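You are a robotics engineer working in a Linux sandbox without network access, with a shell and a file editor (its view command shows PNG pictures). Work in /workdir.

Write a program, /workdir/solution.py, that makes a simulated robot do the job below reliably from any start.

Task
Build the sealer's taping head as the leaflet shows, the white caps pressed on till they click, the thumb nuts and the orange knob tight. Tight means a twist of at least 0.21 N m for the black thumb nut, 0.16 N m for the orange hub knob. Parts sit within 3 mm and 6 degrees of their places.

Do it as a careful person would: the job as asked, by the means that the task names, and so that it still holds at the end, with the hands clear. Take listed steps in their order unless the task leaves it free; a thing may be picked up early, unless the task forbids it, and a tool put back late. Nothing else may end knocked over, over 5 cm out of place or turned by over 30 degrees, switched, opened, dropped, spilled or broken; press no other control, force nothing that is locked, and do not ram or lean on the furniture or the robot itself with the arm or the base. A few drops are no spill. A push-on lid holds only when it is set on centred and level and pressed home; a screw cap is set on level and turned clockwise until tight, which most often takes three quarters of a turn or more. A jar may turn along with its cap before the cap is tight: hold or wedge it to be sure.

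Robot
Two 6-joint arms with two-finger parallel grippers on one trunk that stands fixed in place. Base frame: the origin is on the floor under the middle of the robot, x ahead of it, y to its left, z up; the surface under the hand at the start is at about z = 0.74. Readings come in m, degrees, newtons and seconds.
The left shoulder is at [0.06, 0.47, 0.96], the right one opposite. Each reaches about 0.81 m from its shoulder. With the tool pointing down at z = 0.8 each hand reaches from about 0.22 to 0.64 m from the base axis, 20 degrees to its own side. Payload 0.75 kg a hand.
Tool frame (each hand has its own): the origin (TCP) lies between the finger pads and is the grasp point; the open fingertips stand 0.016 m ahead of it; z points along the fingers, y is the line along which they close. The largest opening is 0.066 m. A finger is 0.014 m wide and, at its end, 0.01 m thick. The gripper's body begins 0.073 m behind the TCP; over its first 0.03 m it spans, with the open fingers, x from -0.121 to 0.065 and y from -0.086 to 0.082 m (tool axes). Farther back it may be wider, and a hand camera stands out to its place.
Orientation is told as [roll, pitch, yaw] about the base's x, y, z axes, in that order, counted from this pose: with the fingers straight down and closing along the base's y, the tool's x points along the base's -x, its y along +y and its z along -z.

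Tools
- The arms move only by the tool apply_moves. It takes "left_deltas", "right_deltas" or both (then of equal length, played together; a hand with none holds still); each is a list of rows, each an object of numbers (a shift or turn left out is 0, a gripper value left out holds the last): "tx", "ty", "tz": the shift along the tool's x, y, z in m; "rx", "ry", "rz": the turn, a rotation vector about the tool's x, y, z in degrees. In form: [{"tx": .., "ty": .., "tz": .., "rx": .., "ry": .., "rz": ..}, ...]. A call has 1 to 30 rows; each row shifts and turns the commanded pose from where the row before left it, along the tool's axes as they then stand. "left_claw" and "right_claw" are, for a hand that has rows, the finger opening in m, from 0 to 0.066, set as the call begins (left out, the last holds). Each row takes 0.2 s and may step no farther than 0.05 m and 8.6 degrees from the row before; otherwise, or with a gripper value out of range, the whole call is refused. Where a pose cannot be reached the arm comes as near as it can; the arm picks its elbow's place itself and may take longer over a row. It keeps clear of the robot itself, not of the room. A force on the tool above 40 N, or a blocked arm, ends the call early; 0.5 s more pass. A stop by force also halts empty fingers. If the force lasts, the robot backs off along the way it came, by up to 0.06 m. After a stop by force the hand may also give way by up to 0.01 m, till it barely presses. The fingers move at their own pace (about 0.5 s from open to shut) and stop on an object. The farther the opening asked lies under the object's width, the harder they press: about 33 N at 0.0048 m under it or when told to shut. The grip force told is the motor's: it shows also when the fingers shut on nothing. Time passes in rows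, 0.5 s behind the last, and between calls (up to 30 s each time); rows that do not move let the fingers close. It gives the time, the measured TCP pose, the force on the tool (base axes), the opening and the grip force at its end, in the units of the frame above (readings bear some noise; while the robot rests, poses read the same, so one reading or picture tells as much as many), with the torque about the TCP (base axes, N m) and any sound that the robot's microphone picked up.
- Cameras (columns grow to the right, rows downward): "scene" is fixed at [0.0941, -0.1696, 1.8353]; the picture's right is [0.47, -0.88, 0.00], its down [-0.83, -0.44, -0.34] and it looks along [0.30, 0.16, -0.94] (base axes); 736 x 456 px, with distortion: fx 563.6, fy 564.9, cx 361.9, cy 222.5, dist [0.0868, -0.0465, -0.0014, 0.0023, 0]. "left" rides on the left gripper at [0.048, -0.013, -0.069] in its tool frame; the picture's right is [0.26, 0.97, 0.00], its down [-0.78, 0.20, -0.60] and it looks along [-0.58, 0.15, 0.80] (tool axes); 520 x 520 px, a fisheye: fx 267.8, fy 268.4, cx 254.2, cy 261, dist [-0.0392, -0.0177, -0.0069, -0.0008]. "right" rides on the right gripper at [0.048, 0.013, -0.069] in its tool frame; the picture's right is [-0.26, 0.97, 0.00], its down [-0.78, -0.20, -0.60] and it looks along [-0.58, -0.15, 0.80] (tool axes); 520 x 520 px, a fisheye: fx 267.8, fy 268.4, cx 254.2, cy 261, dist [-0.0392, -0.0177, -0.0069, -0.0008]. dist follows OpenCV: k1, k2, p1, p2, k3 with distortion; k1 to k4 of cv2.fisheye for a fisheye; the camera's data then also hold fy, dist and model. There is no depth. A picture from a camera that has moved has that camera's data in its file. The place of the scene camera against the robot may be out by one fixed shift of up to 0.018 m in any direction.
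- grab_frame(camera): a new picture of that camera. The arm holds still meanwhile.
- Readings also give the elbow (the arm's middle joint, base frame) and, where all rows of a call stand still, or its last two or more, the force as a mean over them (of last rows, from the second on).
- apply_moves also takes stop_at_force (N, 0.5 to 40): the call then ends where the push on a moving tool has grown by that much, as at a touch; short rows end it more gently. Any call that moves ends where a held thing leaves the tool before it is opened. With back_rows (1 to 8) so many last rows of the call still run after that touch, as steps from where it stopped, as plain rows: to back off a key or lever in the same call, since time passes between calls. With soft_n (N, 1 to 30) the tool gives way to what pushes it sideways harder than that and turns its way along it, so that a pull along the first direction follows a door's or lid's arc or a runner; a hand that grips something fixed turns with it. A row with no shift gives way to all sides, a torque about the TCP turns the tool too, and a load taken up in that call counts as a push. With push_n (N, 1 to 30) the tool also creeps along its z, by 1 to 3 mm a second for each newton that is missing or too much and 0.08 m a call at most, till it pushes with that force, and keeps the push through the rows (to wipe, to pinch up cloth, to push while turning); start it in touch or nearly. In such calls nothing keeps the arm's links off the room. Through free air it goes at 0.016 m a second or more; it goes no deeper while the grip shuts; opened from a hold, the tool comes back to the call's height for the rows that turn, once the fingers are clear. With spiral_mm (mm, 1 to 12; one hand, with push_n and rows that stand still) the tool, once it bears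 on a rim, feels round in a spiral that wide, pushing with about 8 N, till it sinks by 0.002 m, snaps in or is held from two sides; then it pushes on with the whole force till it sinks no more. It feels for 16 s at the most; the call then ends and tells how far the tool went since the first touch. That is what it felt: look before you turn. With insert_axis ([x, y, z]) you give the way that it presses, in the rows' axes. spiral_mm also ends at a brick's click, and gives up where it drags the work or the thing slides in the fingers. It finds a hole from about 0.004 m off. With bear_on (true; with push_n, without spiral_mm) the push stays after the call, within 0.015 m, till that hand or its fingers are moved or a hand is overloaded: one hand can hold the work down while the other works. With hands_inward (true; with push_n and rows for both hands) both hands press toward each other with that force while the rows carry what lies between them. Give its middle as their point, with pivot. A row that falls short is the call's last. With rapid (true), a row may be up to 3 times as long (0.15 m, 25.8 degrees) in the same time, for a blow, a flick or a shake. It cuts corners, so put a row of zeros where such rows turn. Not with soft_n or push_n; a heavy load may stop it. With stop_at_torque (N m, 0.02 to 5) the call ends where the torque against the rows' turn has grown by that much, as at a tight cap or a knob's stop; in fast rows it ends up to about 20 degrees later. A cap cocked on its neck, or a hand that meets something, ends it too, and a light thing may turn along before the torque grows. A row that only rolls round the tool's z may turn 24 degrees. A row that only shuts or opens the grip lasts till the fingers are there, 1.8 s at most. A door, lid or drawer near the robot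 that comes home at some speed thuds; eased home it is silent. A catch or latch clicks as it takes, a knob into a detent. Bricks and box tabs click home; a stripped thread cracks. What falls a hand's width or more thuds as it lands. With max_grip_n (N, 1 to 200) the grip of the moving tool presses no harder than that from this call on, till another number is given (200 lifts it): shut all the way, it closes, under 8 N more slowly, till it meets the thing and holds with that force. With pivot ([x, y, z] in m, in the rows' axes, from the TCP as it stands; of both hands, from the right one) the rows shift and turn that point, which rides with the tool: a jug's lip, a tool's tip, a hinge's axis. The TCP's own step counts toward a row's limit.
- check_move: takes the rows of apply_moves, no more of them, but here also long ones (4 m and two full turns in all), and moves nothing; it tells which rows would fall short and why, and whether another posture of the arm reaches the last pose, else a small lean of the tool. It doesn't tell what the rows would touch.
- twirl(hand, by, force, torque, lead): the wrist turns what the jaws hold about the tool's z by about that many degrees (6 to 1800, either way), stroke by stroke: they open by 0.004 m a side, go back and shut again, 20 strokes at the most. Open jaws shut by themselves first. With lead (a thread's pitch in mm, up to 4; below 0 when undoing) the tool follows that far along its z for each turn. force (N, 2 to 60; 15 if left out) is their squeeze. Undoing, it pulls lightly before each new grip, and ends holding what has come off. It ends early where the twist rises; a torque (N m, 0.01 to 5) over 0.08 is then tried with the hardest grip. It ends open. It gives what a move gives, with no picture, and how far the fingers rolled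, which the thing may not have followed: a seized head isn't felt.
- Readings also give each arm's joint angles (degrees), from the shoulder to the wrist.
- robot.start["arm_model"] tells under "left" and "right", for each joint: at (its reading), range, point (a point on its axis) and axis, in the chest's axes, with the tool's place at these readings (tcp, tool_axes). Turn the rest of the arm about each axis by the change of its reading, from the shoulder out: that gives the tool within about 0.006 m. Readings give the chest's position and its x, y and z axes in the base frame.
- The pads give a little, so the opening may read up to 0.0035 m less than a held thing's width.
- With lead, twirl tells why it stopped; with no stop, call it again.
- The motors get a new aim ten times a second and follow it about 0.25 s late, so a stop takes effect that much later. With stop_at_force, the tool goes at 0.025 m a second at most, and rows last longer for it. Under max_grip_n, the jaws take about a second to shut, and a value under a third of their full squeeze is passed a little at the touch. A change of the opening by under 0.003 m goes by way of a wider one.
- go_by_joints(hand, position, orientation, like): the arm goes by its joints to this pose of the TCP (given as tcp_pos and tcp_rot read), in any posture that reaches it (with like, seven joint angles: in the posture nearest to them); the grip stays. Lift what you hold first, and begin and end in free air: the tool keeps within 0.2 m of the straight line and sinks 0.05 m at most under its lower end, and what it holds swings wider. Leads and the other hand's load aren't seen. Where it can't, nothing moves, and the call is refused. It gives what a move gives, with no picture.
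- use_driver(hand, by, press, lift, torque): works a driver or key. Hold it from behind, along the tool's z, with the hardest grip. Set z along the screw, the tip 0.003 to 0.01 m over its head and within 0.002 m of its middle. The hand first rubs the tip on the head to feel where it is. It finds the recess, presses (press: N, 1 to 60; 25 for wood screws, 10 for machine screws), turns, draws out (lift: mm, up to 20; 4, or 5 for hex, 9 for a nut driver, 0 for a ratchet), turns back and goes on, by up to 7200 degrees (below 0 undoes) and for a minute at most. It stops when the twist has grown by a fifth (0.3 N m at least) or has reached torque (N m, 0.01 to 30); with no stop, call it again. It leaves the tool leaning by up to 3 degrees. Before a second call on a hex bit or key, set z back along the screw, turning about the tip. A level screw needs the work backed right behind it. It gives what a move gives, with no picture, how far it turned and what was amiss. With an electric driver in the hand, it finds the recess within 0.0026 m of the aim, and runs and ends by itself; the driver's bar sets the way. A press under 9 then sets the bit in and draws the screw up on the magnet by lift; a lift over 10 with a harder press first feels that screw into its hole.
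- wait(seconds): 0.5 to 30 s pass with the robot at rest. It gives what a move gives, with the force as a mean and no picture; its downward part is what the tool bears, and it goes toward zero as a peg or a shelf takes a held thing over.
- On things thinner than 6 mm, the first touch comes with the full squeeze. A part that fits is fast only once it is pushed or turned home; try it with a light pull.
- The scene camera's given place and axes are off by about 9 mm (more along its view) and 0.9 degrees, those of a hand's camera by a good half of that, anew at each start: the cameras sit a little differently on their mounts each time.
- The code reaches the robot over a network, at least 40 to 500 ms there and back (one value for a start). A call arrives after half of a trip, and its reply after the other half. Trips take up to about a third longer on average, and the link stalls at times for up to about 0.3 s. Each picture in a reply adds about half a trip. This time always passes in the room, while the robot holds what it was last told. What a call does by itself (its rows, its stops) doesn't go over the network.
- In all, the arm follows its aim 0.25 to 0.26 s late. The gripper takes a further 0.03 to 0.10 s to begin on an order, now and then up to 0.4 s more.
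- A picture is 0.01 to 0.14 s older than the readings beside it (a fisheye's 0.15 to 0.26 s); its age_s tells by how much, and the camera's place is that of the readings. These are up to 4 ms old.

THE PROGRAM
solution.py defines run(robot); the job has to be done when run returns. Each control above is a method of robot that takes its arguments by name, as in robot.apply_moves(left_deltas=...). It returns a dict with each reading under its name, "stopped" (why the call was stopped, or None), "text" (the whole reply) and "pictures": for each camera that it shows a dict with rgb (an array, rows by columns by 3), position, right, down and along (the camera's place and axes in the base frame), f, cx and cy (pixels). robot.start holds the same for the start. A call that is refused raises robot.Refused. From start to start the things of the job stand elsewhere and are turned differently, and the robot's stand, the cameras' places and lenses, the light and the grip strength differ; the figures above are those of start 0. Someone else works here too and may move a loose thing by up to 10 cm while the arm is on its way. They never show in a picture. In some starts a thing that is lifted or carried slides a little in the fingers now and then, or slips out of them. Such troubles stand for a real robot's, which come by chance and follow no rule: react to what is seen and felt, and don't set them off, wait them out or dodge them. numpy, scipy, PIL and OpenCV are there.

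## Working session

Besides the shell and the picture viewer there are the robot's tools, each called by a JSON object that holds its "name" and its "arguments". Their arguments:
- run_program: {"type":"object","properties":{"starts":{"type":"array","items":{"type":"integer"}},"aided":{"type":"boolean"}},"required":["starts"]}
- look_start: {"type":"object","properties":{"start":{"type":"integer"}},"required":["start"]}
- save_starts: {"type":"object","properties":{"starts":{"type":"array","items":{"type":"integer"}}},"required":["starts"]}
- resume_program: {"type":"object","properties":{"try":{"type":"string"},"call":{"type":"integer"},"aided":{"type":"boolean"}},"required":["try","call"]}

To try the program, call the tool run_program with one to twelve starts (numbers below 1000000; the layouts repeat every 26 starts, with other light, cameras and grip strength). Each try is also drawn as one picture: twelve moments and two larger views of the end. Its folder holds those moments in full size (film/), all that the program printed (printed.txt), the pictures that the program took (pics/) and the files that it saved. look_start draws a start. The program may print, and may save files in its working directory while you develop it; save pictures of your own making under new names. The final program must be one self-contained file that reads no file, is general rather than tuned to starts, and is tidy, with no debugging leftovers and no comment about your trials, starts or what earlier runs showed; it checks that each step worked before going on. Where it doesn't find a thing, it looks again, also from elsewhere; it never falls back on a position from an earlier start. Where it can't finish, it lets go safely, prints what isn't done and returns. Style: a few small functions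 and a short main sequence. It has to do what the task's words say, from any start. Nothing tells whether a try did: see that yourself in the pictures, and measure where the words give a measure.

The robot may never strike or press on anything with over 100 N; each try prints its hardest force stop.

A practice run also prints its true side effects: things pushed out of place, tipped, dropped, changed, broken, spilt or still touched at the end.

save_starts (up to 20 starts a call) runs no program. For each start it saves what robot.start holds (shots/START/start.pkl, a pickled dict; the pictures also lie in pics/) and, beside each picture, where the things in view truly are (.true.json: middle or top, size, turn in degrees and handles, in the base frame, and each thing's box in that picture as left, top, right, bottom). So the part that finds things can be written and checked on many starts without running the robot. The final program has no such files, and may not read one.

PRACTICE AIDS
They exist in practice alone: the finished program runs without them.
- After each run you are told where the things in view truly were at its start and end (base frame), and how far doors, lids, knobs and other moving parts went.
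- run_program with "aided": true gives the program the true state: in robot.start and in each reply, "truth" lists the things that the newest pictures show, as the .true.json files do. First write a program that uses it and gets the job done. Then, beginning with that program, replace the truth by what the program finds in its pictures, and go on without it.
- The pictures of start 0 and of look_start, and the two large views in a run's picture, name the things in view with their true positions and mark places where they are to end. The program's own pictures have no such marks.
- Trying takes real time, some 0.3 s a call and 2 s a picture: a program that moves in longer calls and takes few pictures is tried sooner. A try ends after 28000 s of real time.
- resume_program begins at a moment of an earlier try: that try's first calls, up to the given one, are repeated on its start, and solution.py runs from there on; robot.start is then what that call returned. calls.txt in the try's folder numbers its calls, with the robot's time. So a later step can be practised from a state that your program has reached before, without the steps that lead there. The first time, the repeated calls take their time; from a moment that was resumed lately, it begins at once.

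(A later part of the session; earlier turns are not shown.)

```bash
cd /workdir; cat src/g_plan.py src/h_arm.py
```

```text
# ---------------------------------------------------------------- planning

def raised(T, height):
    return pose((0, 0, height)) @ T


def box(x, y, z, step):
    """Points on the faces of a box with these ranges."""
    points = grid(*(np.linspace(a, b, int(np.ceil((b - a) / step)) + 1) for a, b in (x, y, z))).reshape(-1, 3)
    return points[((points == points.min(0)) | (points == points.max(0))).any(1)]


BODY = np.vstack([box((-30, 25), (-80, 80), (-110, -73), 13), box((-121, -30), (-26, 26), (-130, -85), 14),
                  box((25, 65), (-24, 24), (-84, -64), 11), box((-33, 33), (-33, 33), (-230, -110), 22)])
FINGER_HULL = np.vstack([
    box((np.interp(z, (-54, -35, 0, 16), (-26, -19, -7, -6)), np.interp(z, (-54, -35, 0, 16), (28, 19, 12, 9))),
        (0, np.interp(z, (-54, -35, 0), (27, 23, 10))), (z, z), 5.1 if z > -20 else 9)
    for z in (16.3, 11, 5, -1, -8, -16, -25, -35, -48, -62)])


def finger_points(gap):
    return np.vstack(both_fingers(FINGER_HULL, gap))


class Terrain:
    """Height maps of the things on the table, widened by several margins."""
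    CELL, LOW, SIZE = 2, (60, -900), (470, 900)

    def __init__(self, things):
        self.heights = self.drawn(things)
        self.for_fingers = self.widened(self.heights, (2, 1), (4, 2), (6, 2))
        self.for_body = self.widened(self.heights, (6, 3), (10, 7), (16, 15))

    def cells(self, points):
        row, column = (np.clip((points[..., k] - self.LOW[k]) / self.CELL, 0, self.SIZE[k] - 1).astype(np.int32) for k in (0, 1))
        return row * self.SIZE[1] + column

    def drawn(self, things):
        heights = np.full(self.SIZE, TABLE, np.float32)
        for thing in things:
            points = put(thing.T, thing.shape.skin).astype(np.float32)
            np.maximum.at(heights.ravel(), self.cells(points), points[:, 2])
        return heights

    def widened(self, heights, *margins):
        discs = (cv2.getStructuringElement(cv2.MORPH_ELLIPSE, (2 * wide // self.CELL + 1,) * 2) for wide, _ in margins)
        return [cv2.dilate(heights, disc) + high for disc, (_, high) in zip(discs, margins)]

    def depths(self, tools, points, *maps):
        """For each stack of maps, each tool pose and each map, how deep the tool's points reach into it."""
        tools = tools.astype(np.float32)
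        points = tools[:, :3, :3] @ points.T.astype(np.float32) + tools[:, :3, 3:]
        cells = self.cells(np.swapaxes(points, 1, 2))
        return [np.stack([(layer.take(cells) - points[:, 2]).max(1) for layer in stack], 1) for stack in maps]

    def squeeze(self, maps, itself, tools, points):
        """A cost for each tool pose: none if it keeps the widest margin, infinite if not even the narrowest."""
        depth = np.maximum(*self.depths(tools, points, maps, [itself]))
        return np.array((np.inf, 1, .3, 0))[(depth <= 0).sum(1)]

    def lift(self, tools, points):
        """How far each tool pose has to rise for its points to pass well over everything."""
        return self.depths(tools, points, self.for_body[-1:])[0][:, 0]


# How a kind is held: its width, the places (x, y, z) with how far ahead of the TCP each lies and a cost, the turns
# of the hand about the thing's axis, its greatest slant to that axis, and whether it may be put down at any yaw.
Hold = namedtuple('Hold', 'width places spins slant round')
ALL_ROUND, PAD_X, SIDE_ROOM = range(0, 360, 15), 2, np.array((3.5, 6, 9))


def cylinder_hold(width, top):
    return Hold(width, [(0, 0, top - down, ahead, cost) for down, ahead, cost in (
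        (18, 0, 0), (10, 0, .15), (2, 0, .5), (14, 6, .3), (14, 10, .5), (14, 13, .8))], ALL_ROUND, 80, True)


def head_hold(width, middle):
    return Hold(width, [(0, 0, middle, ahead, cost) for ahead, cost in ((6, 0), (8, .1), (10, .25), (12, .5), (14, 1))],
                ALL_ROUND, 180, True)


ARM_HOLD = Hold(21.8, [(0, 0, 38, 0, 0), (0, 0, 47, 0, .2)], ALL_ROUND, 60, False)
HOLDS = {
    'black arm': ARM_HOLD, 'blue arm': ARM_HOLD,
    'link': Hold(17.8, [(x, 0, 4.4, ahead, abs(x) / 60 + ahead / 20) for x in range(-50, 51, 10) for ahead in (5, 9, 12)],
                 (0, 180), 50, False),
    'cover': Hold(21.8, [(10, 0, 24, 0, 0), (10, 0, 24, 4, .3)], ALL_ROUND, 50, False),
    'roll': Hold(20.3, [(0, 47.7, 36, 0, 0), (0, -47.7, 36, 0, 0), (0, 47.7, 42, 0, .4), (0, -47.7, 42, 0, .4)],
                 ALL_ROUND, 50, True),
    'hub': Hold(21.8, [(0, 0, 56, 8, 0), (0, 0, 56, 11, .3)], ALL_ROUND, 60, True),
    'red roller': cylinder_hold(48, 50), 'black roller': cylinder_hold(48, 50), 'brass roller': cylinder_hold(27.6, 53),
    'white roller': cylinder_hold(23.8, 54), 'tube': cylinder_hold(15.8, 60),
    'knob': head_hold(35.2, 13), 'nut': head_hold(27.2, 11), 'cap': head_hold(17.8, 6.5)}


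def grasps_of(hold):
    """Tool poses in the thing's frame, by way of holding and by spin, and the cost of each way of holding."""
    spins, ways = poses((0, 0, 0), about(2, np.array(hold.spins))), []
    for *place, ahead, cost in hold.places:
        for slant in range(-hold.slant, hold.slant + 1, 10):
            tool = pose((0, 0, 0), turn('y', -slant) @ DOWN) @ pose((-PAD_X, 0, -ahead))
            ways.append((spins @ pose(place) @ tool if hold.round else pose(place) @ spins @ tool, cost))
    return tuple(map(np.array, zip(*ways)))


LIMITS = np.array([(-120, 120), (-90, 67), (41, 170), (-110, 110), (14, 120), (-168, 168)])


def strain(q):
    """A cost for each posture that grows near the joints' limits and is infinite beyond them."""
    room = np.minimum(q - LIMITS[:, 0], LIMITS[:, 1] - q)
    return np.where(room.min(-1) < 0, np.inf, .4 * ramp(room, 14, 0).sum(-1))


def grasp_costs(arms, terrain, thing, tools, lift, side_room, wanted=True):
    """For each arm and tool pose round the thing, the cost of coming down to it, and how wide to open."""
    cost = np.array([strain(arm.model.joints(tools)) + strain(arm.model.joints(raised(tools, lift))) / 4
                     for arm in arms])
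    tilt, skew = np.degrees(np.arccos(np.clip(-tools[..., 2, 2], -1, 1))), abs(tools[..., 2, 1])
    cost += np.where((tilt < 85) & (skew < .3) & wanted, (tilt / 45) ** 2 + 3 * skew, np.inf)
    possible, opening = np.isfinite(cost).any(0), np.zeros(cost.shape[1:])
    if possible.any():
        gaps, tools = HOLDS[thing.kind].width + 2 * side_room, tools[possible]
        itself = terrain.drawn([thing])
        fingers = [terrain.squeeze(terrain.for_fingers, itself, tools, finger_points(gap)) for gap in gaps]
        fingers = np.maximum.accumulate(fingers) + (gaps[-1] - gaps[:, None]) / 18
        cost[:, possible] += fingers.min(0) + terrain.squeeze(terrain.for_body, itself + 3, tools, BODY)
        opening[possible] = gaps[fingers.argmin(0)]
    return cost, opening


def resting(kind, spot, rot):
    """The pose, turned by rot, in which a thing touches the table at the spot."""
    shape = SHAPES[kind]
    return pose((*spot - (rot @ shape.centre)[:2], TABLE - (shape.rims[:, :3] @ rot[2]).min()), rot)


def free_spots(terrain, on_table, room):
    """Places on the table, well apart, with room round them and near both arms."""
    cells = grid(*(np.arange(n) * Terrain.CELL + low for n, low in zip(Terrain.SIZE, Terrain.LOW)))
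    index = np.clip((cells - Volume.LOW[:2]) / Volume.CELL, 0, np.array(on_table.shape) - 1).astype(int)
    bare, on_table = np.uint8(terrain.heights < TABLE + 1), on_table[index[..., 0], index[..., 1]]
    free, edge = (Terrain.CELL * cv2.distanceTransform(mask, cv2.DIST_L2, 3) for mask in (bare, on_table))
    far = np.maximum(*(length(cells - shoulder[:2]) for shoulder in SHOULDER.values()))
    worth, spots = np.where((free > room + 8) & (edge > room + 25), 4 * np.minimum(free - room, 45) - far, -np.inf), []
    while len(spots) < 12 and np.isfinite(worth.max()):
        spots.append(cells.reshape(-1, 2)[worth.argmax()])
        worth[length(cells - spots[-1]) < 70] = -np.inf
    return spots


def equivalents(thing):
    """The poses that describe the thing as it lies; those of a round thing have their y axis level."""
    T, centre = thing.T, pose(thing.shape.centre)
    if HOLDS[thing.kind].round and abs(T[2, 2]) < .95 and thing.kind != 'knob':
        T = T @ pose(rot=turn('z', np.degrees(np.arctan2(T[2, 1], T[2, 0]))))
    flip = turn('z', 180) if thing.kind == 'link' else UPTURNED if STOCK[thing.kind][1] is CYLINDER else None
    return [T] if flip is None else [T, T @ centre @ pose(rot=flip) @ inv(centre)]


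# One pick and place: the thing's pose as picked, the tool's pose in its frame, and its pose as put down.
Move = namedtuple('Move', 'cost arm source grasp opening target final')


def plan_move(arms, terrain, on_table, thing, seat, entry, shuffle=0):
    """The first move of the cheapest way to bring the thing to its seat, by way of the table where need be."""
    kind, hold = thing.kind, HOLDS[thing.kind]
    grasps, hold_costs = grasps_of(hold)
    hold_costs = hold_costs[:, None] + shuffle * np.random.random(grasps.shape[:2])
    if kind == 'knob':
        hold_costs = hold_costs + np.where(np.array(hold.spins) % 60 == 30, 0, 3)

    def taking(T, wanted=True):
        cost, opening = grasp_costs(arms, terrain, Thing(kind, T), T @ grasps, 30, SIDE_ROOM, wanted)
        return cost + hold_costs, opening

    def leaving(T, lift, extra):
        cost = grasp_costs(arms, terrain, Thing(kind, T), T @ grasps, lift, SIDE_ROOM[:1])[0] + extra
        return (cost.min(2, keepdims=True), cost.argmin(2)) if hold.round else (cost, None)

    def cheapest(source, cost, opening, target, final, onward, spins):
        arm, way, k = index = np.unravel_index(np.argmin(cost + onward), cost.shape)
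        yaw = 0 if spins is None else hold.spins[spins[arm, way]] - hold.spins[k]
        return Move((cost + onward)[index], arms[arm], source, grasps[way, k], opening[way, k],
                    target @ pose(rot=turn('z', yaw)), final)

    def best():
        return min((cheapest(*source, *end) for source in sources for end in ends), key=lambda move: move.cost)

    sources = [(T, *taking(T)) for T in equivalents(thing)]
    ends = [(raised(seat, drop), True, *leaving(raised(seat, drop), entry + 25 - drop, drop / 12))
            for drop in (0, 12, 24) if drop <= max(entry - 15, 0)]
    spots = free_spots(terrain, on_table, length(thing.shape.rims[:, :2] - thing.shape.centre[:2]).max())
    for stops in stopovers(thing):
        if best().cost < 4:
            break
        onward = np.min([end[2] for end in ends], 0)
        for spot in spots:
            for let_go, rest in stops:
                remainder = (taking(resting(kind, spot, rest), np.isfinite(onward))[0] + onward).min() + 2
                if np.isfinite(remainder):
                    ends.append((resting(kind, spot, let_go), False, *leaving(resting(kind, spot, let_go), 20, remainder)))
    return best()


def stopovers(thing):
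    """Ways to put a thing down and take it anew, as its turn when let go and at rest; later lists lead to earlier."""
    yaws = [turn('z', yaw) for yaw in range(0, 360, 30)]
    if not HOLDS[thing.kind].round:
        return [[(yaw, yaw) for yaw in yaws]]
    if HOLDS[thing.kind].slant < 180 or thing.T[2, 2] > .9:
        return [[(UPRIGHT, UPRIGHT)]]
    return [[(UPRIGHT, UPRIGHT)], [(yaw @ turn('y', 20), UPRIGHT) for yaw in yaws],
            [(yaw @ turn('y', 100), yaw @ LYING) for yaw in yaws]]


# ---------------------------------------------------------------- moving an arm

class Mishap(Exception):
    """A step went wrong and has to be done over."""


class Unfinished(Exception):
    """The job cannot be carried on."""


def friction(side, q):
    """By how much each joint comes to rest beyond its aim after moving up (first row) and after moving down."""
    places, _, tool = links_of(side, q)
    wrist, tip = (length((p - SHOULDER[side])[:2]) / 100 for p in (places[3], tool[:3, 3]))
    return np.array([(-.14, .21 * wrist - .7, -.1, -.2, -.12, -.2), (.14, .25 * wrist + .32 * tip - .23, .68, .2, .33, .2)])


def within_reach(side, T):
    """The pose, drawn level toward the shoulder if the arm is too short for it."""
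    wrist = put(T, (0, 0, -HAND)) - SHOULDER[side]
    excess = length(wrist[:2]) - np.sqrt(592 ** 2 - wrist[2] ** 2)
    return pose((*-max(excess, 0) * unit(wrist[:2]), 0)) @ T


def between(a, b, step):
    """Poses on the straight way from a to b, at most step mm or step / 5 degrees apart."""
    shift, twist = (b - a)[:3, 3], spin_of(b[:3, :3] @ a[:3, :3].T)
    parts = np.linspace(0, 1, int(max(length(shift), 5 * length(twist)) / step) + 2)[1:, None]
    return poses(a[:3, 3] + parts * shift, spin(parts * twist) @ a[:3, :3])


class Arm:
    """An arm with its hand and camera. It is told true poses and makes up for its errors and its joints' friction."""
    LEAST_STEP = np.array((.03, .12, .05, .05, .05, .05))

    def __init__(self, robot, side, readings):
        self.robot, self.side, self.readings = robot, side, readings
        view = View(robot.start['pictures'][side])
        self.gain, self.told_mount = view.gain, inv(self.read) @ view.T
        self.model, self.fix = Model(side, true_mount(view, self.told_mount, self.gap)), np.eye(4)
        self.held, self.grip, self.bias = None, None, np.zeros((2, 6))
        self.home = pose((300, 560 * np.sign(SHOULDER[side][1]), 1020), DOWN)
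        self.call('go_by_joints', hand=side, position=list(self.home[:3, 3] / 1000), orientation=[0, 0, 0])
        self.aim = joints_of(side, self.home)

    @property
    def read(self):
        return pose(1000 * np.array(self.readings[self.side + '_tcp_pos']),
                    turn('xyz', self.readings[self.side + '_tcp_rot']) @ DOWN)

    @property
    def gap(self):
        return 1000 * self.readings[self.side + '_finger_gap']

    @property
    def q(self):
        return joints_of(self.side, self.read)

    @property
    def tool(self):
        return self.fix @ self.model.tool(self.q)

    def joints(self, T):
        return self.model.joints(inv(self.fix) @ T)

    def call(self, name, **arguments):
        try:
            self.readings.update(getattr(self.robot, name)(**arguments))
        except self.robot.Refused as refusal:
            raise Mishap(f'the robot refused a move: {refusal}') from refusal

    def look(self):
        self.call('grab_frame', camera=self.side)
        view = View(self.readings['pictures'][self.side], self.gain)
        self.gain, view.q = view.gain, joints_of(self.side, view.T @ inv(self.told_mount))
        view.T = self.fix @ self.model.tool(view.q) @ self.model.mount
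        blank_hand(view, view.T @ inv(self.model.mount), self.gap)
        return view

    def send(self, aims, still, gap=None, **options):
        """Has the motors aim at one set of joint angles after the other; tells whether they got to the end."""
        rows, claw = [], {} if gap is None else {self.side + '_claw': float(np.clip(gap, 0, 66)) / 1000}
        for aim in aims:
            last, path = tool_of(self.side, self.aim), between(*tool_of(self.side, np.array((self.aim, aim))), 41)
            for T in path:
                step, last, self.aim = inv(last) @ T, T, aim
                rows.append(dict(zip(('tx', 'ty', 'tz', 'rx', 'ry', 'rz'), (*step[:3, 3] / 1000, *spin_of(step[:3, :3])))))
        rows += [{}] * still
        for first in range(0, len(rows), 30):
            self.call('apply_moves', **{self.side + '_deltas': rows[first:first + 30]}, **claw, **options)
            if self.readings['stopped']:
                self.aim = self.q
                return False
        return True

    def follow(self, path, free=True, still=2, **options):
        """Goes through the poses. In free air it learns from where it ends; in touch it tells whether it got there."""
        last, aims, way = self.q, [self.aim], np.full(6, -1)
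        for q in self.joints(np.array(path)):
            moves = abs(q - last) > self.LEAST_STEP
            lag, way = np.where(q > last, *friction(self.side, q) + self.bias), np.where(moves, q < last, way)
            if moves[1] and abs(last - lag - aims[-1])[1] > 1:
                aims.append(np.where(np.arange(6) == 1, last - lag, aims[-1]))
            aims.append(np.where(moves, q - lag, aims[-1]))
            last = np.where(moves, q, last)
        arrived = self.send(aims[1:], still, **options)
        if free and not arrived:
            raise Mishap(self.readings['stopped'])
        if free:
            self.bias += .6 * (way == np.arange(2)[:, None]) * (self.q - last)
            self.aim, self.bias = self.aim + self.bias.mean(0), self.bias - self.bias.mean(0)
        return arrived

    def slide(self, T, step=12, **options):
        return self.follow(between(self.tool, T, step), **options)

    def settle(self, T, tolerance, point=(0, 0, 0), tries=3):
        """Corrects the pose till a point that rides with the tool is within the tolerance, sideways."""
        for _ in range(tries):
            miss, twist = put(self.tool, point) - put(T, point), spin_of(self.tool[:3, :3] @ T[:3, :3].T)
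            if length(miss * (1, 1, .4)) < tolerance and length(twist) < .3 + tolerance / 2:
                break
            self.slide(T)

    def outline(self, gap):
        """The points of the hand and of what it holds, in tool axes."""
        held = [put(self.grip, self.held.shape.skin[::7])] if self.held else []
        return np.vstack([BODY, finger_points(gap), finger_points(self.gap), *held])

    def travel(self, T, terrain, gap=None):
        """Goes to a pose: straight up, over all that stands in the way, and straight down."""
        start, end = self.tool, within_reach(self.side, T)
        ends = self.joints(np.array((start, end)))
        path = self.fix @ self.model.tool(np.linspace(*ends, 60))
        height = (path[:, 2, 3] + terrain.lift(path, self.outline(gap or self.gap))).max()
        path[:, 2, 3] = np.maximum(path[:, 2, 3], height)
        corners = [start, *(within_reach(self.side, P) for P in path), end]
        across, strides = [corners[1]], 0
        for a, b in zip(corners[1:-2], corners[2:-1]):
            strides += max(length((b - a)[:3, 3]) / 30, length(spin_of(b[:3, :3] @ a[:3, :3].T)) / 6)
            if strides > .8 or b is corners[-2]:
                across, strides = across + [b], 0
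        up, down = ([within_reach(self.side, P) for P in between(raised(E, top[2, 3] - E[2, 3]), E, 18)]
                    for E, top in ((start, path[0]), (end, path[-1])))
        if gap is not None and len(up) > 1:
            self.follow([*up[-2::-1], across[0]], still=0)
            up = []
        self.follow([*up[-2::-1], across[0], *across, across[-1], *down], gap=gap)

    def set_gap(self, gap, **options):
        self.send([], 2, gap, **options)
```

```bash
cd /workdir; cat src/i_bench.py src/j_skills.py dev/log.py dev/try1.py lg.sh tmp/sv.py tmp/t20.py
```

```text
# ---------------------------------------------------------------- the bench and what lies on it

# Poses of the left hand (x, y, z, yaw, tilt; the right one's are their mirror images) that show the plate and the table.
PLATE_VIEWS = [(330, 90, 960, 0, 0), (400, 0, 960, -45, 20), (430, 140, 930, -90, 0), (400, 200, 920, -60, 35),
               (420, 60, 930, 20, 25), (520, 90, 960, -20, 20), (330, 260, 960, 0, 0)]
TABLE_VIEWS = [(520, 260, 960, 0, 5), (640, 240, 960, -20, 30), (660, 420, 960, 0, 22), (660, 600, 960, 0, 22),
               (520, 600, 960, 0, 0), (520, 430, 960, 0, 0), (330, 430, 960, 0, 0), (330, 600, 960, 0, 0)]


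def view_pose(arm, x, y, z, yaw, tilt):
    side = np.sign(SHOULDER[arm.side][1])
    return pose((x, side * y, z), turn('z', side * yaw) @ turn('y', -tilt) @ DOWN)


class Bench:
    """The two arms and the scene: all things known, with their poses."""

    def __init__(self, robot):
        readings = dict(robot.start)
        self.arms = [Arm(robot, side, readings) for side in SHOULDER]
        self.scene, self.plate, self.on_table = [], None, None

    def terrain(self, without=None):
        return Terrain([thing for thing in self.scene if thing is not without])

    def park(self, arm):
        if length(arm.tool[:3, 3] - arm.home[:3, 3]) > 40:
            arm.travel(arm.home, self.terrain(arm.held))

    def go(self, arm, T, gap=None):
        """Takes an arm to a pose once the other one is out of its way."""
        self.park(self.arms[arm is self.arms[0]])
        arm.travel(T, self.terrain(arm.held), gap)

    def view_from(self, arm, T):
        self.go(arm, T, 66)
        return arm.look()

    def learn_from(self, arm, view):
        """Improves the arm's model, and the plate's place, by a view of the plate."""
        plate = self.plate if arm.model.sightings else first_sight_of_plate(view)
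        if plate and view.at(view.clear, view.pixels(put(plate.T, plate.shape.rims[::5, :3]))).mean() > .3:
            information = fit_camera(view, [plate], [], (10, 10, 10, 2, 2, 2), 20)
            if support(plate, [view], [])[0] > .35:
                self.plate = self.plate or plate
                self.scene = [self.plate]
                arm.model.add_sighting(view.q, inv(plate.T) @ view.T, information)
                calibrate([a.model for a in self.arms if a.model.sightings], self.plate, False)

    def survey(self):
        """Learns both arms' errors and finds the plate and all else on the table."""
        seen = []
        for arm in self.arms:
            for spot in PLATE_VIEWS + TABLE_VIEWS:
                seen.append((arm, self.view_from(arm, view_pose(arm, *spot))))
                if spot in PLATE_VIEWS:
                    self.learn_from(*seen[-1])
            if len(arm.model.sightings) < 3:
                raise Unfinished('the base plate was not found')
        for arm, view in seen:
            view.T = arm.model.tool(view.q) @ arm.model.mount
        self.on_table = take_stock([view for _, view in seen], self.scene)

    def review(self, views):
        """Forgets the loose things that the views should show and do not, and looks for all that is missing."""
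        for thing in [thing for thing in self.scene if thing.loose]:
            near = [view for view in views_of(thing, views) if length(thing.centre - view.eye) < 350]
            score, count = support(thing, near, self.scene, 3) if len(near) > 2 else (1, 0)
            if count > 60 and score < .2:
                self.scene.remove(thing)
        take_stock(views, self.scene, self.on_table)

    def search_near(self, place):
        """Looks at the surroundings of a place from several sides."""
        views, arm = [], self.arms[int(place[1] < 0)]
        arm.fix, out = np.eye(4), place[:2] - SHOULDER[arm.side][:2]
        bearing = np.degrees(np.arctan2(out[1], out[0]))
        for ahead, aside, yaw in ((-140, 70, -25), (-30, 110, -55), (-40, 0, 0), (-30, -110, 55), (-140, -70, 25)):
            x, y = put(pose((*place[:2], 0), turn('z', bearing)), (ahead, aside, 0))[:2]
            far = length((x, y) - SHOULDER[arm.side][:2])
            T = pose((x, y, 920), turn('z', bearing) @ turn('y', -25 * ramp(far, 500, 680)) @ turn('z', yaw) @ DOWN)
            if far > 240:
                views.append(self.view_from(arm, T))
        self.review(views)

    def search_all(self):
        """Looks over the whole table again, from other places than before."""
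        views = []
        for arm in self.arms:
            arm.fix, shift = np.eye(4), np.random.uniform((-40, -40, 0, -25, 0), (0, 40, 0, 25, 0))
            views += [self.view_from(arm, view_pose(arm, *spot + shift)) for spot in PLATE_VIEWS + TABLE_VIEWS]
        self.review(views)

    def loose(self, kind):
        """The loose things of a kind; searches for them if none is known."""
        for searches_left in (2, 1, 0):
            things = [thing for thing in self.scene if thing.kind == kind and thing.loose]
            if things:
                return things
            if searches_left:
                self.search_all()
        raise Unfinished(f'no {kind} was found')

    def take_bearings(self, arm, view):
        """Corrects the arm's pose by what the view shows of the plate and of the parts fixed on it."""
        start, fixed = view.T, [thing for thing in self.scene if thing is self.plate or thing.kind == 'cover' and not thing.loose]
        fit_camera(view, fixed, self.scene, (2, 2, 2, .3, .3, .3), 5)
        arm.fix = view.T @ inv(start) @ arm.fix


# ---------------------------------------------------------------- picking and placing

def pick(bench, thing, move):
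    """Looks at the thing from close by and grasps it."""
    arm, views, thing.T = move.arm, [], move.source
    arm.fix, tool = np.eye(4), thing.T @ move.grasp
    lowest = put(tool, finger_points(move.opening))[:, 2].min()
    clear = put(thing.T, thing.shape.rims[:, :3])[:, 2].max() - lowest
    for height in (70, 12):
        above = raised(thing.T @ move.grasp, clear + height)
        arm.slide(within_reach(arm.side, above), 18) if views else bench.go(arm, above, move.opening)
        views.append(arm.look())
        lean = .3 if thing.level else 3
        fit_thing(thing, views, bench.scene, (3, 3, 1.5, lean, lean, 3), 10)
        if support(thing, views[-1:], bench.scene)[0] < .2:
            bench.scene.remove(thing)
            raise Mishap(f'the {thing.kind} is not where it was')
    if length(thing.centre - put(move.source, thing.shape.centre)) > 6:
        return False
    tool = thing.T @ move.grasp
    arm.settle(within_reach(arm.side, raised(tool, clear + 12)), 1.5)
    arm.slide(raised(tool, 1.5))
    arm.settle(tool, .9)
    arm.set_gap(0)
    if not -4.5 < arm.gap - HOLDS[thing.kind].width < 4.5:
        raise Mishap(f'the fingers missed the {thing.kind}')
    miss = inv(tool) @ arm.tool
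    arm.held, arm.grip = thing, inv(move.grasp @ pose(miss[:3, 3] * (1, 0, 1), spin(spin_of(miss[:3, :3]) * (0, 1, 0))))
    return True


def check_grip(bench, arm, view):
    """Measures how the thing sits between the fingers."""
    thing, tool = arm.held, view.T @ inv(arm.model.mount)
    thing.T = tool @ arm.grip
    fit_thing(thing, [view], [], (1.5, .7, 1.5, 1, 3, 2), 10, tool)
    arm.grip = inv(tool) @ thing.T


def let_go(arm):
    arm.held.T = arm.tool @ arm.grip
    arm.set_gap(HOLDS[arm.held.kind].width + 2 * SIDE_ROOM[0])
    arm.held = None


def put_down(bench, arm, target):
    """Sets the held thing on the table and sees where it comes to rest."""
    thing = arm.held
    bench.go(arm, raised(target, 25) @ inv(arm.grip))
    check_grip(bench, arm, arm.look())
    arm.slide(raised(target, 5) @ inv(arm.grip))
    arm.settle(raised(target, 5) @ inv(arm.grip), 1)
    arm.slide(raised(target, -1) @ inv(arm.grip), 4, free=False)
    let_go(arm)
    arm.slide(within_reach(arm.side, raised(arm.tool, 70)))
    axis = target[:3, 2]
    rest = UPRIGHT if axis[2] > .7 else turn('z', np.degrees(np.arctan2(axis[1], axis[0]))) @ LYING
    thing.T, thing.level = target if axis[2] > .99 else resting(thing.kind, thing.centre[:2], rest), True


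class Seat:
    """A part's place on its hosts, and the height above it at which the part meets its post."""

    def __init__(self, kind, entry, hosts, *xyz, yaw=0):
        self.kind, self.entry, self.hosts, self.local = kind, entry, hosts, pose(xyz, turn('z', yaw))

    @property
    def T(self):
        if self.kind != 'link':
            return self.hosts[0].T @ self.local
        left, right = self.pins
        return pose((left + right) / 2, turn('z', np.degrees(np.arctan2(*(left - right)[1::-1]))))

    @property
    def pins(self):
        return [put(host.T, (at, 0, 14)) for host, at in zip(self.hosts, (BLACK_PIN_AT, BLUE_PIN_AT))]


def find_seat(bench, arm, view, seat):
    bench.take_bearings(arm, view)
    if arm.held:
        arm.held.T = view.T @ inv(arm.model.mount) @ arm.grip
    for host in seat.hosts:
        if host is not bench.plate:
            fit_thing(host, [view], bench.scene, (.1, .1, .05, .05, .05, 2), 10, host.T)


def insert(bench, arm, seat, offset):
    """Threads the held thing onto its post and lowers it; offset is its pose on the seat when it is let go."""
    thing, drop = arm.held, offset[2, 3]

    def at(height):
        return raised(seat.T @ offset, height - drop) @ inv(arm.grip)

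    def height():
        return (inv(seat.T) @ arm.tool @ arm.grip)[2, 3]

    top = max(seat.entry, bench.terrain(thing).depths(seat.T[None], thing.shape.skin, [bench.terrain(thing).heights])[0].max())
    arm.fix = np.eye(4)
    bench.go(arm, at(top + 22))
    for above in (top + 6, seat.entry + 3):
        view = arm.look()
        check_grip(bench, arm, view)
        find_seat(bench, arm, view, seat)
        arm.slide(at(above), 8)
        arm.settle(at(above), .5, arm.grip[:3, 3], 4)
    arm.slide(at(seat.entry - 7), 3, free=False)
    if height() > seat.entry - 2.5:
        down = tuple(-arm.read[2, :3])
        arm.send([], 2, push_n=8, spiral_mm=3, insert_axis=down)
        arm.aim = arm.q
    if height() > seat.entry - 1.5:
        raise Mishap(f'the {thing.kind} did not go on')
    while height() > drop + 1.5:
        before = height()
        arm.slide(at(max(before - 20, drop - 1)), 5, free=False)
        if height() > before - 2:
            break


def check_seated(bench, arm, thing, seat):
    """Rises from the part and makes sure that it sits in its place."""
    arm.slide(within_reach(arm.side, raised(arm.tool, 75)))
    view = arm.look()
    turned = inv(seat.T) @ thing.T
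    seated = seat.T @ pose(rot=turn('z', np.degrees(np.arctan2(turned[1, 0], turned[0, 0]))))
    thing.T = seated
    find_seat(bench, arm, view, seat)
    fit_thing(thing, [view], bench.scene, (.7, .7, 3, 1, 1, 2), 10, seated)
    thing.support = support(thing, [view], bench.scene)[0]
    turned = inv(seat.T) @ thing.T
    thing.T = seat.T @ pose(rot=turn('z', np.degrees(np.arctan2(turned[1, 0], turned[0, 0]))))
    thing.loose = False
    return turned


def fit_part(bench, seat):
    """Brings a part to its seat and gives it back."""
    for attempt in range(5):
        thing = min(bench.loose(seat.kind), key=lambda thing: length(thing.centre - seat.T[:3, 3]))
        move = plan_move(bench.arms, bench.terrain(thing), bench.on_table, thing, seat.T, seat.entry, .1 * attempt)
        if not np.isfinite(move.cost):
            raise Unfinished(f'the {seat.kind} cannot be reached')
        arm, offset = move.arm, inv(seat.T) @ move.target
        try:
            if not pick(bench, thing, move):
                continue
            if not move.final:
                put_down(bench, arm, move.target)
                continue
            insert(bench, arm, seat, offset)
            if seat.kind == 'cap':
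                arm.send([], 10, push_n=25, insert_axis=tuple(-arm.read[2, :3]))
                arm.aim = arm.q
            let_go(arm)
            check_seated(bench, arm, thing, seat)
            return thing
        except Mishap as mishap:
            recover(bench, arm, thing, mishap)
    raise Unfinished(f'the {seat.kind} could not be fitted')


def recover(bench, arm, thing, mishap):
    if arm.held and arm.gap > HOLDS[thing.kind].width - 4.5:
        terrain = bench.terrain(thing)
        spot = free_spots(terrain, bench.on_table, thing.shape.radius)[0]
        T = arm.tool @ arm.grip
        put_down(bench, arm, resting(thing.kind, spot, turn('z', np.degrees(np.arctan2(T[1, 0], T[0, 0])))))
        return
    arm.held = None
    arm.set_gap(HOLDS[thing.kind].width + 7)
    bench.search_near(thing.centre)
import pickle,time,traceback,builtins
np.set_printoptions(precision=1,suppress=True,linewidth=220)
class Dev: calls=0; t=0; snaps=[]; f=None; bench=None; view=None; depth=0; part=0
def L(*a):
    Dev.f=Dev.f or open('log.txt','w'); builtins.print('%4d %6.1f'%(Dev.calls,Dev.t),*a,file=Dev.f,flush=True)
def P6(T): return '%s %s'%(np.round(T[:3,3],1),np.array2string(spin_of(T[:3,:3]),precision=2))
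def wrap(owner,name,before=None,after=None):
    get=(lambda: globals()[name]) if owner is None else (lambda: getattr(owner,name)); old=get()
    def new(*a,**k):
        s=before(*a,**k) if before else None
        r=old(*a,**k)
        if after: after(r,s,*a,**k)
        return r
    globals().__setitem__(name,new) if owner is None else setattr(owner,name,new)
STD=('time:','left_','right_','chest','left joints','right joints')
def _call(r,s,arm,name,**k):
    Dev.calls+=1; R=arm.readings; Dev.t=R['time']
    odd=[l for l in R['text'].split('\n') if l and not l.startswith(STD)] if name!='grab_frame' else []
    opt={a:(np.round(b,3) if not isinstance(b,str) else b) for a,b in k.items() if 'deltas' not in a}
    if name!='grab_frame' and (odd or R['stopped'] or any('claw' not in a for a in opt) or arm.gap<60 and opt): L('   call',name,opt,'gap %.1f'%arm.gap,'grip',R[arm.side+'_finger_force'],'F',R[arm.side+'_force'],'Tq',R[arm.side+'_torque'],R['stopped'] or '',odd)
wrap(Arm,'call',after=_call)
def _look(v,s,arm):
    v.n=Dev.calls; v.side=arm.side; v.gap=arm.gap; v.mount=arm.model.mount; p=dict(arm.readings['pictures'][arm.side]); p['rgb']=cv2.imencode('.jpg',p['rgb'],[1,95,cv2.IMWRITE_JPEG_SAMPLING_FACTOR,cv2.IMWRITE_JPEG_SAMPLING_FACTOR_444])[1]
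    pickle.dump(dict(pic=p,T=v.T,side=arm.side,gap=arm.gap,mount=v.mount,q=v.q,gain=v.gain),open('v%04d.pkl'%v.n,'wb'))
wrap(Arm,'look',after=_look)
def _fol(r,s,arm,path,free=True,**k):
    T=path[-1]; p=arm.grip[:3,3] if arm.held else (0,0,0); e=put(arm.tool,p)-put(T,p)
    L('   %s %s n%d to %s miss %s %s F%s'%(arm.side[0],'free' if free else 'TOUCH',len(path),put(T,p).round(1),e.round(1),np.array2string(spin_of(arm.tool[:3,:3]@T[:3,:3].T),precision=2),np.array(arm.readings[arm.side+'_force'])))
wrap(Arm,'follow',after=_fol)
def snap(tag,views,thing,T0,scene):
    pickle.dump(dict(tag=tag,views=[(v.n,v.T) for v in views],k=[t is thing for t in scene].index(True) if thing in scene else -1,thing=(thing.kind,thing.T),T0=T0,scene=[(t.kind,t.T,t.loose) for t in scene]),open('snaps.pkl','ab'))
def _ft0(thing,*a,**k): return thing.T
def _ft(r,T0,thing,views,scene,spread,reach,frame=None):
    if Dev.depth: return
    F=pose(thing.centre) if frame is None else frame; d=inv(F)@thing.T@inv(T0)@F; s=support(thing,views[-1:],scene)
    L('  fit',thing.kind,'v%d'%views[-1].n,'moved',P6(d),'sup %.2f/%d'%s,'at',thing.centre.round(1)); snap('fit',views,thing,T0,scene or Dev.bench.scene)
wrap(None,'fit_thing',_ft0,_ft)
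def _fc(r,T0,view,things,scene,spread,reach):
    if Dev.depth: return
    p=put(view.T,(0,0,120)); d=view.T@inv(T0); L('  cam v%d'%view.n,'moved',(put(d,p)-p).round(1),np.array2string(spin_of(d[:3,:3]),precision=2),'sup',['%.2f/%d'%support(t,[view],scene) for t in things]); snap('cam',[view],things[0],T0,scene)
wrap(None,'fit_camera',lambda v,*a:v.T,_fc)
def describe(t): return '%s(%.0f %.0f %.0f t%.0f%s s%.2f)'%(t.kind,*t.centre,np.degrees(np.arccos(np.clip(t.T[2,2],-1,1))),'L' if t.level else '',t.support)
def _in(*a,**k): Dev.depth+=1; return time.process_time(),list(Dev.bench.scene) if Dev.bench else []
def _ts(r,s,views,scene,*a):
    Dev.depth-=1; L('stock %.0fs'%(time.process_time()-s[0]),len(scene),' '.join(describe(t) for t in scene if t not in s[1]))
    pickle.dump(dict(views=[(v.n,v.T) for v in views],scene=[(t.kind,t.T,t.loose,t.level) for t in scene],before=[(t.kind,t.T,t.loose,t.level) for t in s[1]],on_table=r),open('stock%04d.pkl'%Dev.calls,'wb'))
wrap(None,'take_stock',_in,_ts)
def _out(*a,**k): Dev.depth-=1
wrap(None,'first_sight_of_plate',_in,_out)
def tiltof(T): return np.degrees(np.arccos(np.clip(-T[2,2],-1,1)))*(1 if T[2,0]<=0 else -1)
def _pm(m,s,arms,ter,ot,thing,*a): L('PLAN',describe(thing),m.arm.side,'cost %.1f open %.0f tilt %.0f>%.0f'%(m.cost,m.opening,tiltof(m.source@m.grasp),tiltof(m.target@m.grasp)),'tcp',m.grasp[:3,3].round(0),'final' if m.final else 'via',m.target[:3,3].round(0),'%.1fs'%(time.process_time()-s))
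wrap(None,'plan_move',lambda *a:time.process_time(),_pm)
def note(name,owner=None): wrap(owner,name,lambda *a,**k:L(' '+name,*[x for x in a if isinstance(x,Exception)]))
for n in('pick','put_down','insert','recover','check_seated'): note(n)
for n in('search_near','search_all'): note(n,Bench)
wrap(None,'check_seated',after=lambda r,s,b,a,t,seat:L('SEATED',t.kind,P6(r) if isinstance(r,np.ndarray) else r,'sup %.2f'%t.support))
def _bi(b,robot): Dev.bench=b
wrap(Bench,'__init__',_bi)
def save_state(bench,extra=None):
    keep=[(a.robot,a.readings) for a in bench.arms]
    for a in bench.arms: a.robot=a.readings=None
    import io; f=io.BytesIO(); f.write(pickle.dumps(plain((bench,extra)))); open('state%04d.pkl'%Dev.calls,'wb').write(f.getvalue())
    for a,k in zip(bench.arms,keep): a.robot,a.readings=k
def plain(o,memo=None):
    memo={} if memo is None else memo
    if id(o) in memo: return memo[id(o)]
    if type(o).__name__ in('Bench','Arm','Model','Thing','Seat'):
        d=memo[id(o)]={'__cls':type(o).__name__}; d.update({k:plain(v,memo) for k,v in o.__dict__.items()}); return d
    if isinstance(o,(list,tuple)): return type(o)(plain(x,memo) for x in o)
    if isinstance(o,dict): return {k:plain(v,memo) for k,v in o.items()}
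    return o
def unplain(o,memo=None):
    memo={} if memo is None else memo
    if id(o) in memo: return memo[id(o)]
    if isinstance(o,dict) and '__cls' in o:
        x=memo[id(o)]=object.__new__(globals()[o['__cls']]); x.__dict__.update({k:unplain(v,memo) for k,v in o.items() if k!='__cls'}); return x
    if isinstance(o,(list,tuple)): return type(o)(unplain(x,memo) for x in o)
    if isinstance(o,dict): return {k:unplain(v,memo) for k,v in o.items()}
    return o
def load_state(path,robot):
    bench,extra=unplain(pickle.load(open(path,'rb'))); R=dict(robot.start); Dev.bench=bench; Dev.calls=int(path[-8:-4])
    for a in bench.arms: a.robot,a.readings=robot,R
    return bench,extra
def run(robot):
    try:
        bench=Bench(robot); bench.survey(); P=[bench.plate]; save_state(bench)
        def fit(seat):
            t=fit_part(bench,seat); save_state(bench); return t
        a=fit(Seat('black arm',55.7,P,*PIVOTS[0],16,yaw=212)); b=fit(Seat('blue arm',55.7,P,*PIVOTS[1],16,yaw=148))
        fit(Seat('link',14.5,[a,b],0,0,0))
        fit(Seat('red roller',51.6,[a],85,0,6)); fit(Seat('black roller',51.6,[b],85,0,6))
        fit(Seat('cap',7.6,[a],85,0,58))
        fit(Seat('white roller',55.6,P,*AXLES[0],16))
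        fit(Seat('tube',71.7,P,*POSTS[0],16))
    except Exception: L(traceback.format_exc()); print(traceback.format_exc()[-300:])
#!/bin/bash
# lg.sh run from to [all]
awk -v a=$2 -v b=$3 '$1+0>=a && $1+0<=b' runs/$1/log.txt | sed "s/np.float64//g; s/'stops so far[^']*',\? \?//; s/ \[\]$//; s/  */ /g; s/\[ /[/g; s/ \]/]/g; s/call apply_moves //; s/; the commanded pose is now the measured one//g; s/ (the readings are from after the stop)//g" | grep -v '^ \?[0-9]* [0-9.]* {} gap.*\] *$' | if [ -z "$4" ]; then grep -v ' free n' | grep -v "{'[a-z]*_claw': (0.0[0-9][0-9]*)} gap"; else cat; fi | cut -c1-${W:-260}
from dv import *
def snaps(run):
    f=open(f'/workdir/runs/{run}/snaps.pkl','rb'); o=[]
    while True:
        try: o.append(pickle.load(f))
        except EOFError: return o
def vload(run,n,T=None):
    d=pickle.load(open(f'/workdir/runs/{run}/v{n:04d}.pkl','rb')); p=dict(d['pic']); p['rgb']=cv2.imdecode(p['rgb'],1); v=View(p,d['gain']); v.T=d['T']; v.n=n; v.q=d['q']; v.mount=d['mount']; v.gap=d['gap']; v.side=d['side']
    blank_hand(v,v.T@inv(d['mount']),d['gap'])
    if T is not None: v.T=T
    return v
def mk(e):
    t=Thing(e[0],e[1])
    if len(e)>2: t.loose=e[2]
    if len(e)>3: t.level=e[3]
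    return t
def state(run,n):
    S=[s for s in snaps(run) if s['views'][-1][0]==n]
    if not S: return vload(run,n),[],[]
    s=S[-1]; sc=[mk(e) for e in s['scene']]; return vload(run,n,s['views'][-1][1]),sc,[sc[x['k']] for x in S if x['k']>=0]
if __name__=='__main__':
    ims=[]; run=sys.argv[1]; k=float(sys.argv[2])
    for a in sys.argv[3:]:
        if 'start' in a: run=a; continue
        v,sc,th=state(run,int(a.rstrip('r'))); im=overlay(v,[] if a[-1]=='r' else th,sc,k,False).copy(); cv2.putText(im,a,(5,20),0,.6,(255,255,0),2); ims.append(im)
    import os; os.system('rm -f /workdir/tmp/m0.png'); sheet(ims,min(len(ims),int(1600/(520*k))))
from dv import *
class FA:
    def __init__(s,side): s.side=side; s.model=Model(side,np.eye(4))
ARMS=[FA('left'),FA('right')]
def seats(P):
    A=[P@pose((*PIVOTS[0],16),turn('z',212)),P@pose((*PIVOTS[1],16),turn('z',148))]
    a,b=put(A[0],(BLACK_PIN_AT,0,14)),put(A[1],(BLUE_PIN_AT,0,14))
    o=[('black arm',A[0],56),('blue arm',A[1],56),('link',pose((a+b)/2,turn('z',np.degrees(np.arctan2(*(a-b)[1::-1])))),14.5),
       ('red roller',A[0]@pose((85,0,6)),60),('black roller',A[1]@pose((85,0,6)),60),('cap',A[0]@pose((85,0,58)),8),('cap',A[1]@pose((85,0,58)),8)]
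    o+=[(k,P@pose((*at,16)),56) for k,at in zip(('white roller','brass roller','white roller'),AXLES)]+[('tube',P@pose((*at,16)),72) for at in POSTS]
    o+=[('cover',P@pose((0,0,76)),12)]+[('nut',P@pose((*at,80)),8) for at in POSTS]+[('hub',P@pose((*MAST,16)),76),('roll',P@pose((*MAST,20)),72),('knob',P@pose((*MAST,82)),10)]
    return o
def tilt(T): 
    return np.degrees(np.arccos(-T[2,2]))*(1 if T[2,0]<=0 else -1)
if __name__=='__main__':
  for s in map(int,sys.argv[1:]):
    S=scene_of(s); P=S[0].T; c=grid(*(np.arange(a,b,3) for a,b in zip(Volume.LOW[:2],Volume.HIGH[:2]))); ot=np.uint8((c[...,0]>P[0,3]-160)&(abs(c[...,1]-P[1,3])<645)); t0=time.time(); o=''
    for kind,seat,entry in seats(P):
        C=[t for t in S if t.kind==kind and t.loose]
        if not C: continue
        t=min(C,key=lambda t:length(t.centre-seat[:3,3])); ter=Terrain([x for x in S if x is not t]); o+=' | '+kind+('' if t.T[2,2]>.95 else '(%.0f)'%np.degrees(np.arccos(t.T[2,2])))
        for n in range(4):
            m=plan_move(ARMS,ter,ot,t,seat,entry)
            if not np.isfinite(m.cost): o+=' FAIL'; t.T=seat; break
            o+=' %s%.1f[%.0f>%.0f]'%(m.arm.side[0],m.cost,tilt(m.source@m.grasp),tilt(m.target@m.grasp)); t.T=m.target
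            if m.final: break
            a=np.degrees(np.arccos(t.T[2,2].clip(-1,1)))
            if 5<a<30: t.T=resting(kind,t.centre[:2],UPRIGHT)
            if a>95: t.T=resting(kind,t.centre[:2],turn('z',np.degrees(np.arctan2(t.T[1,2],t.T[0,2])))@LYING)
        t.loose=False
    print(s,P[:2,3].round(),'%.0fs'%(time.time()-t0),o.replace(' roller',''))
```

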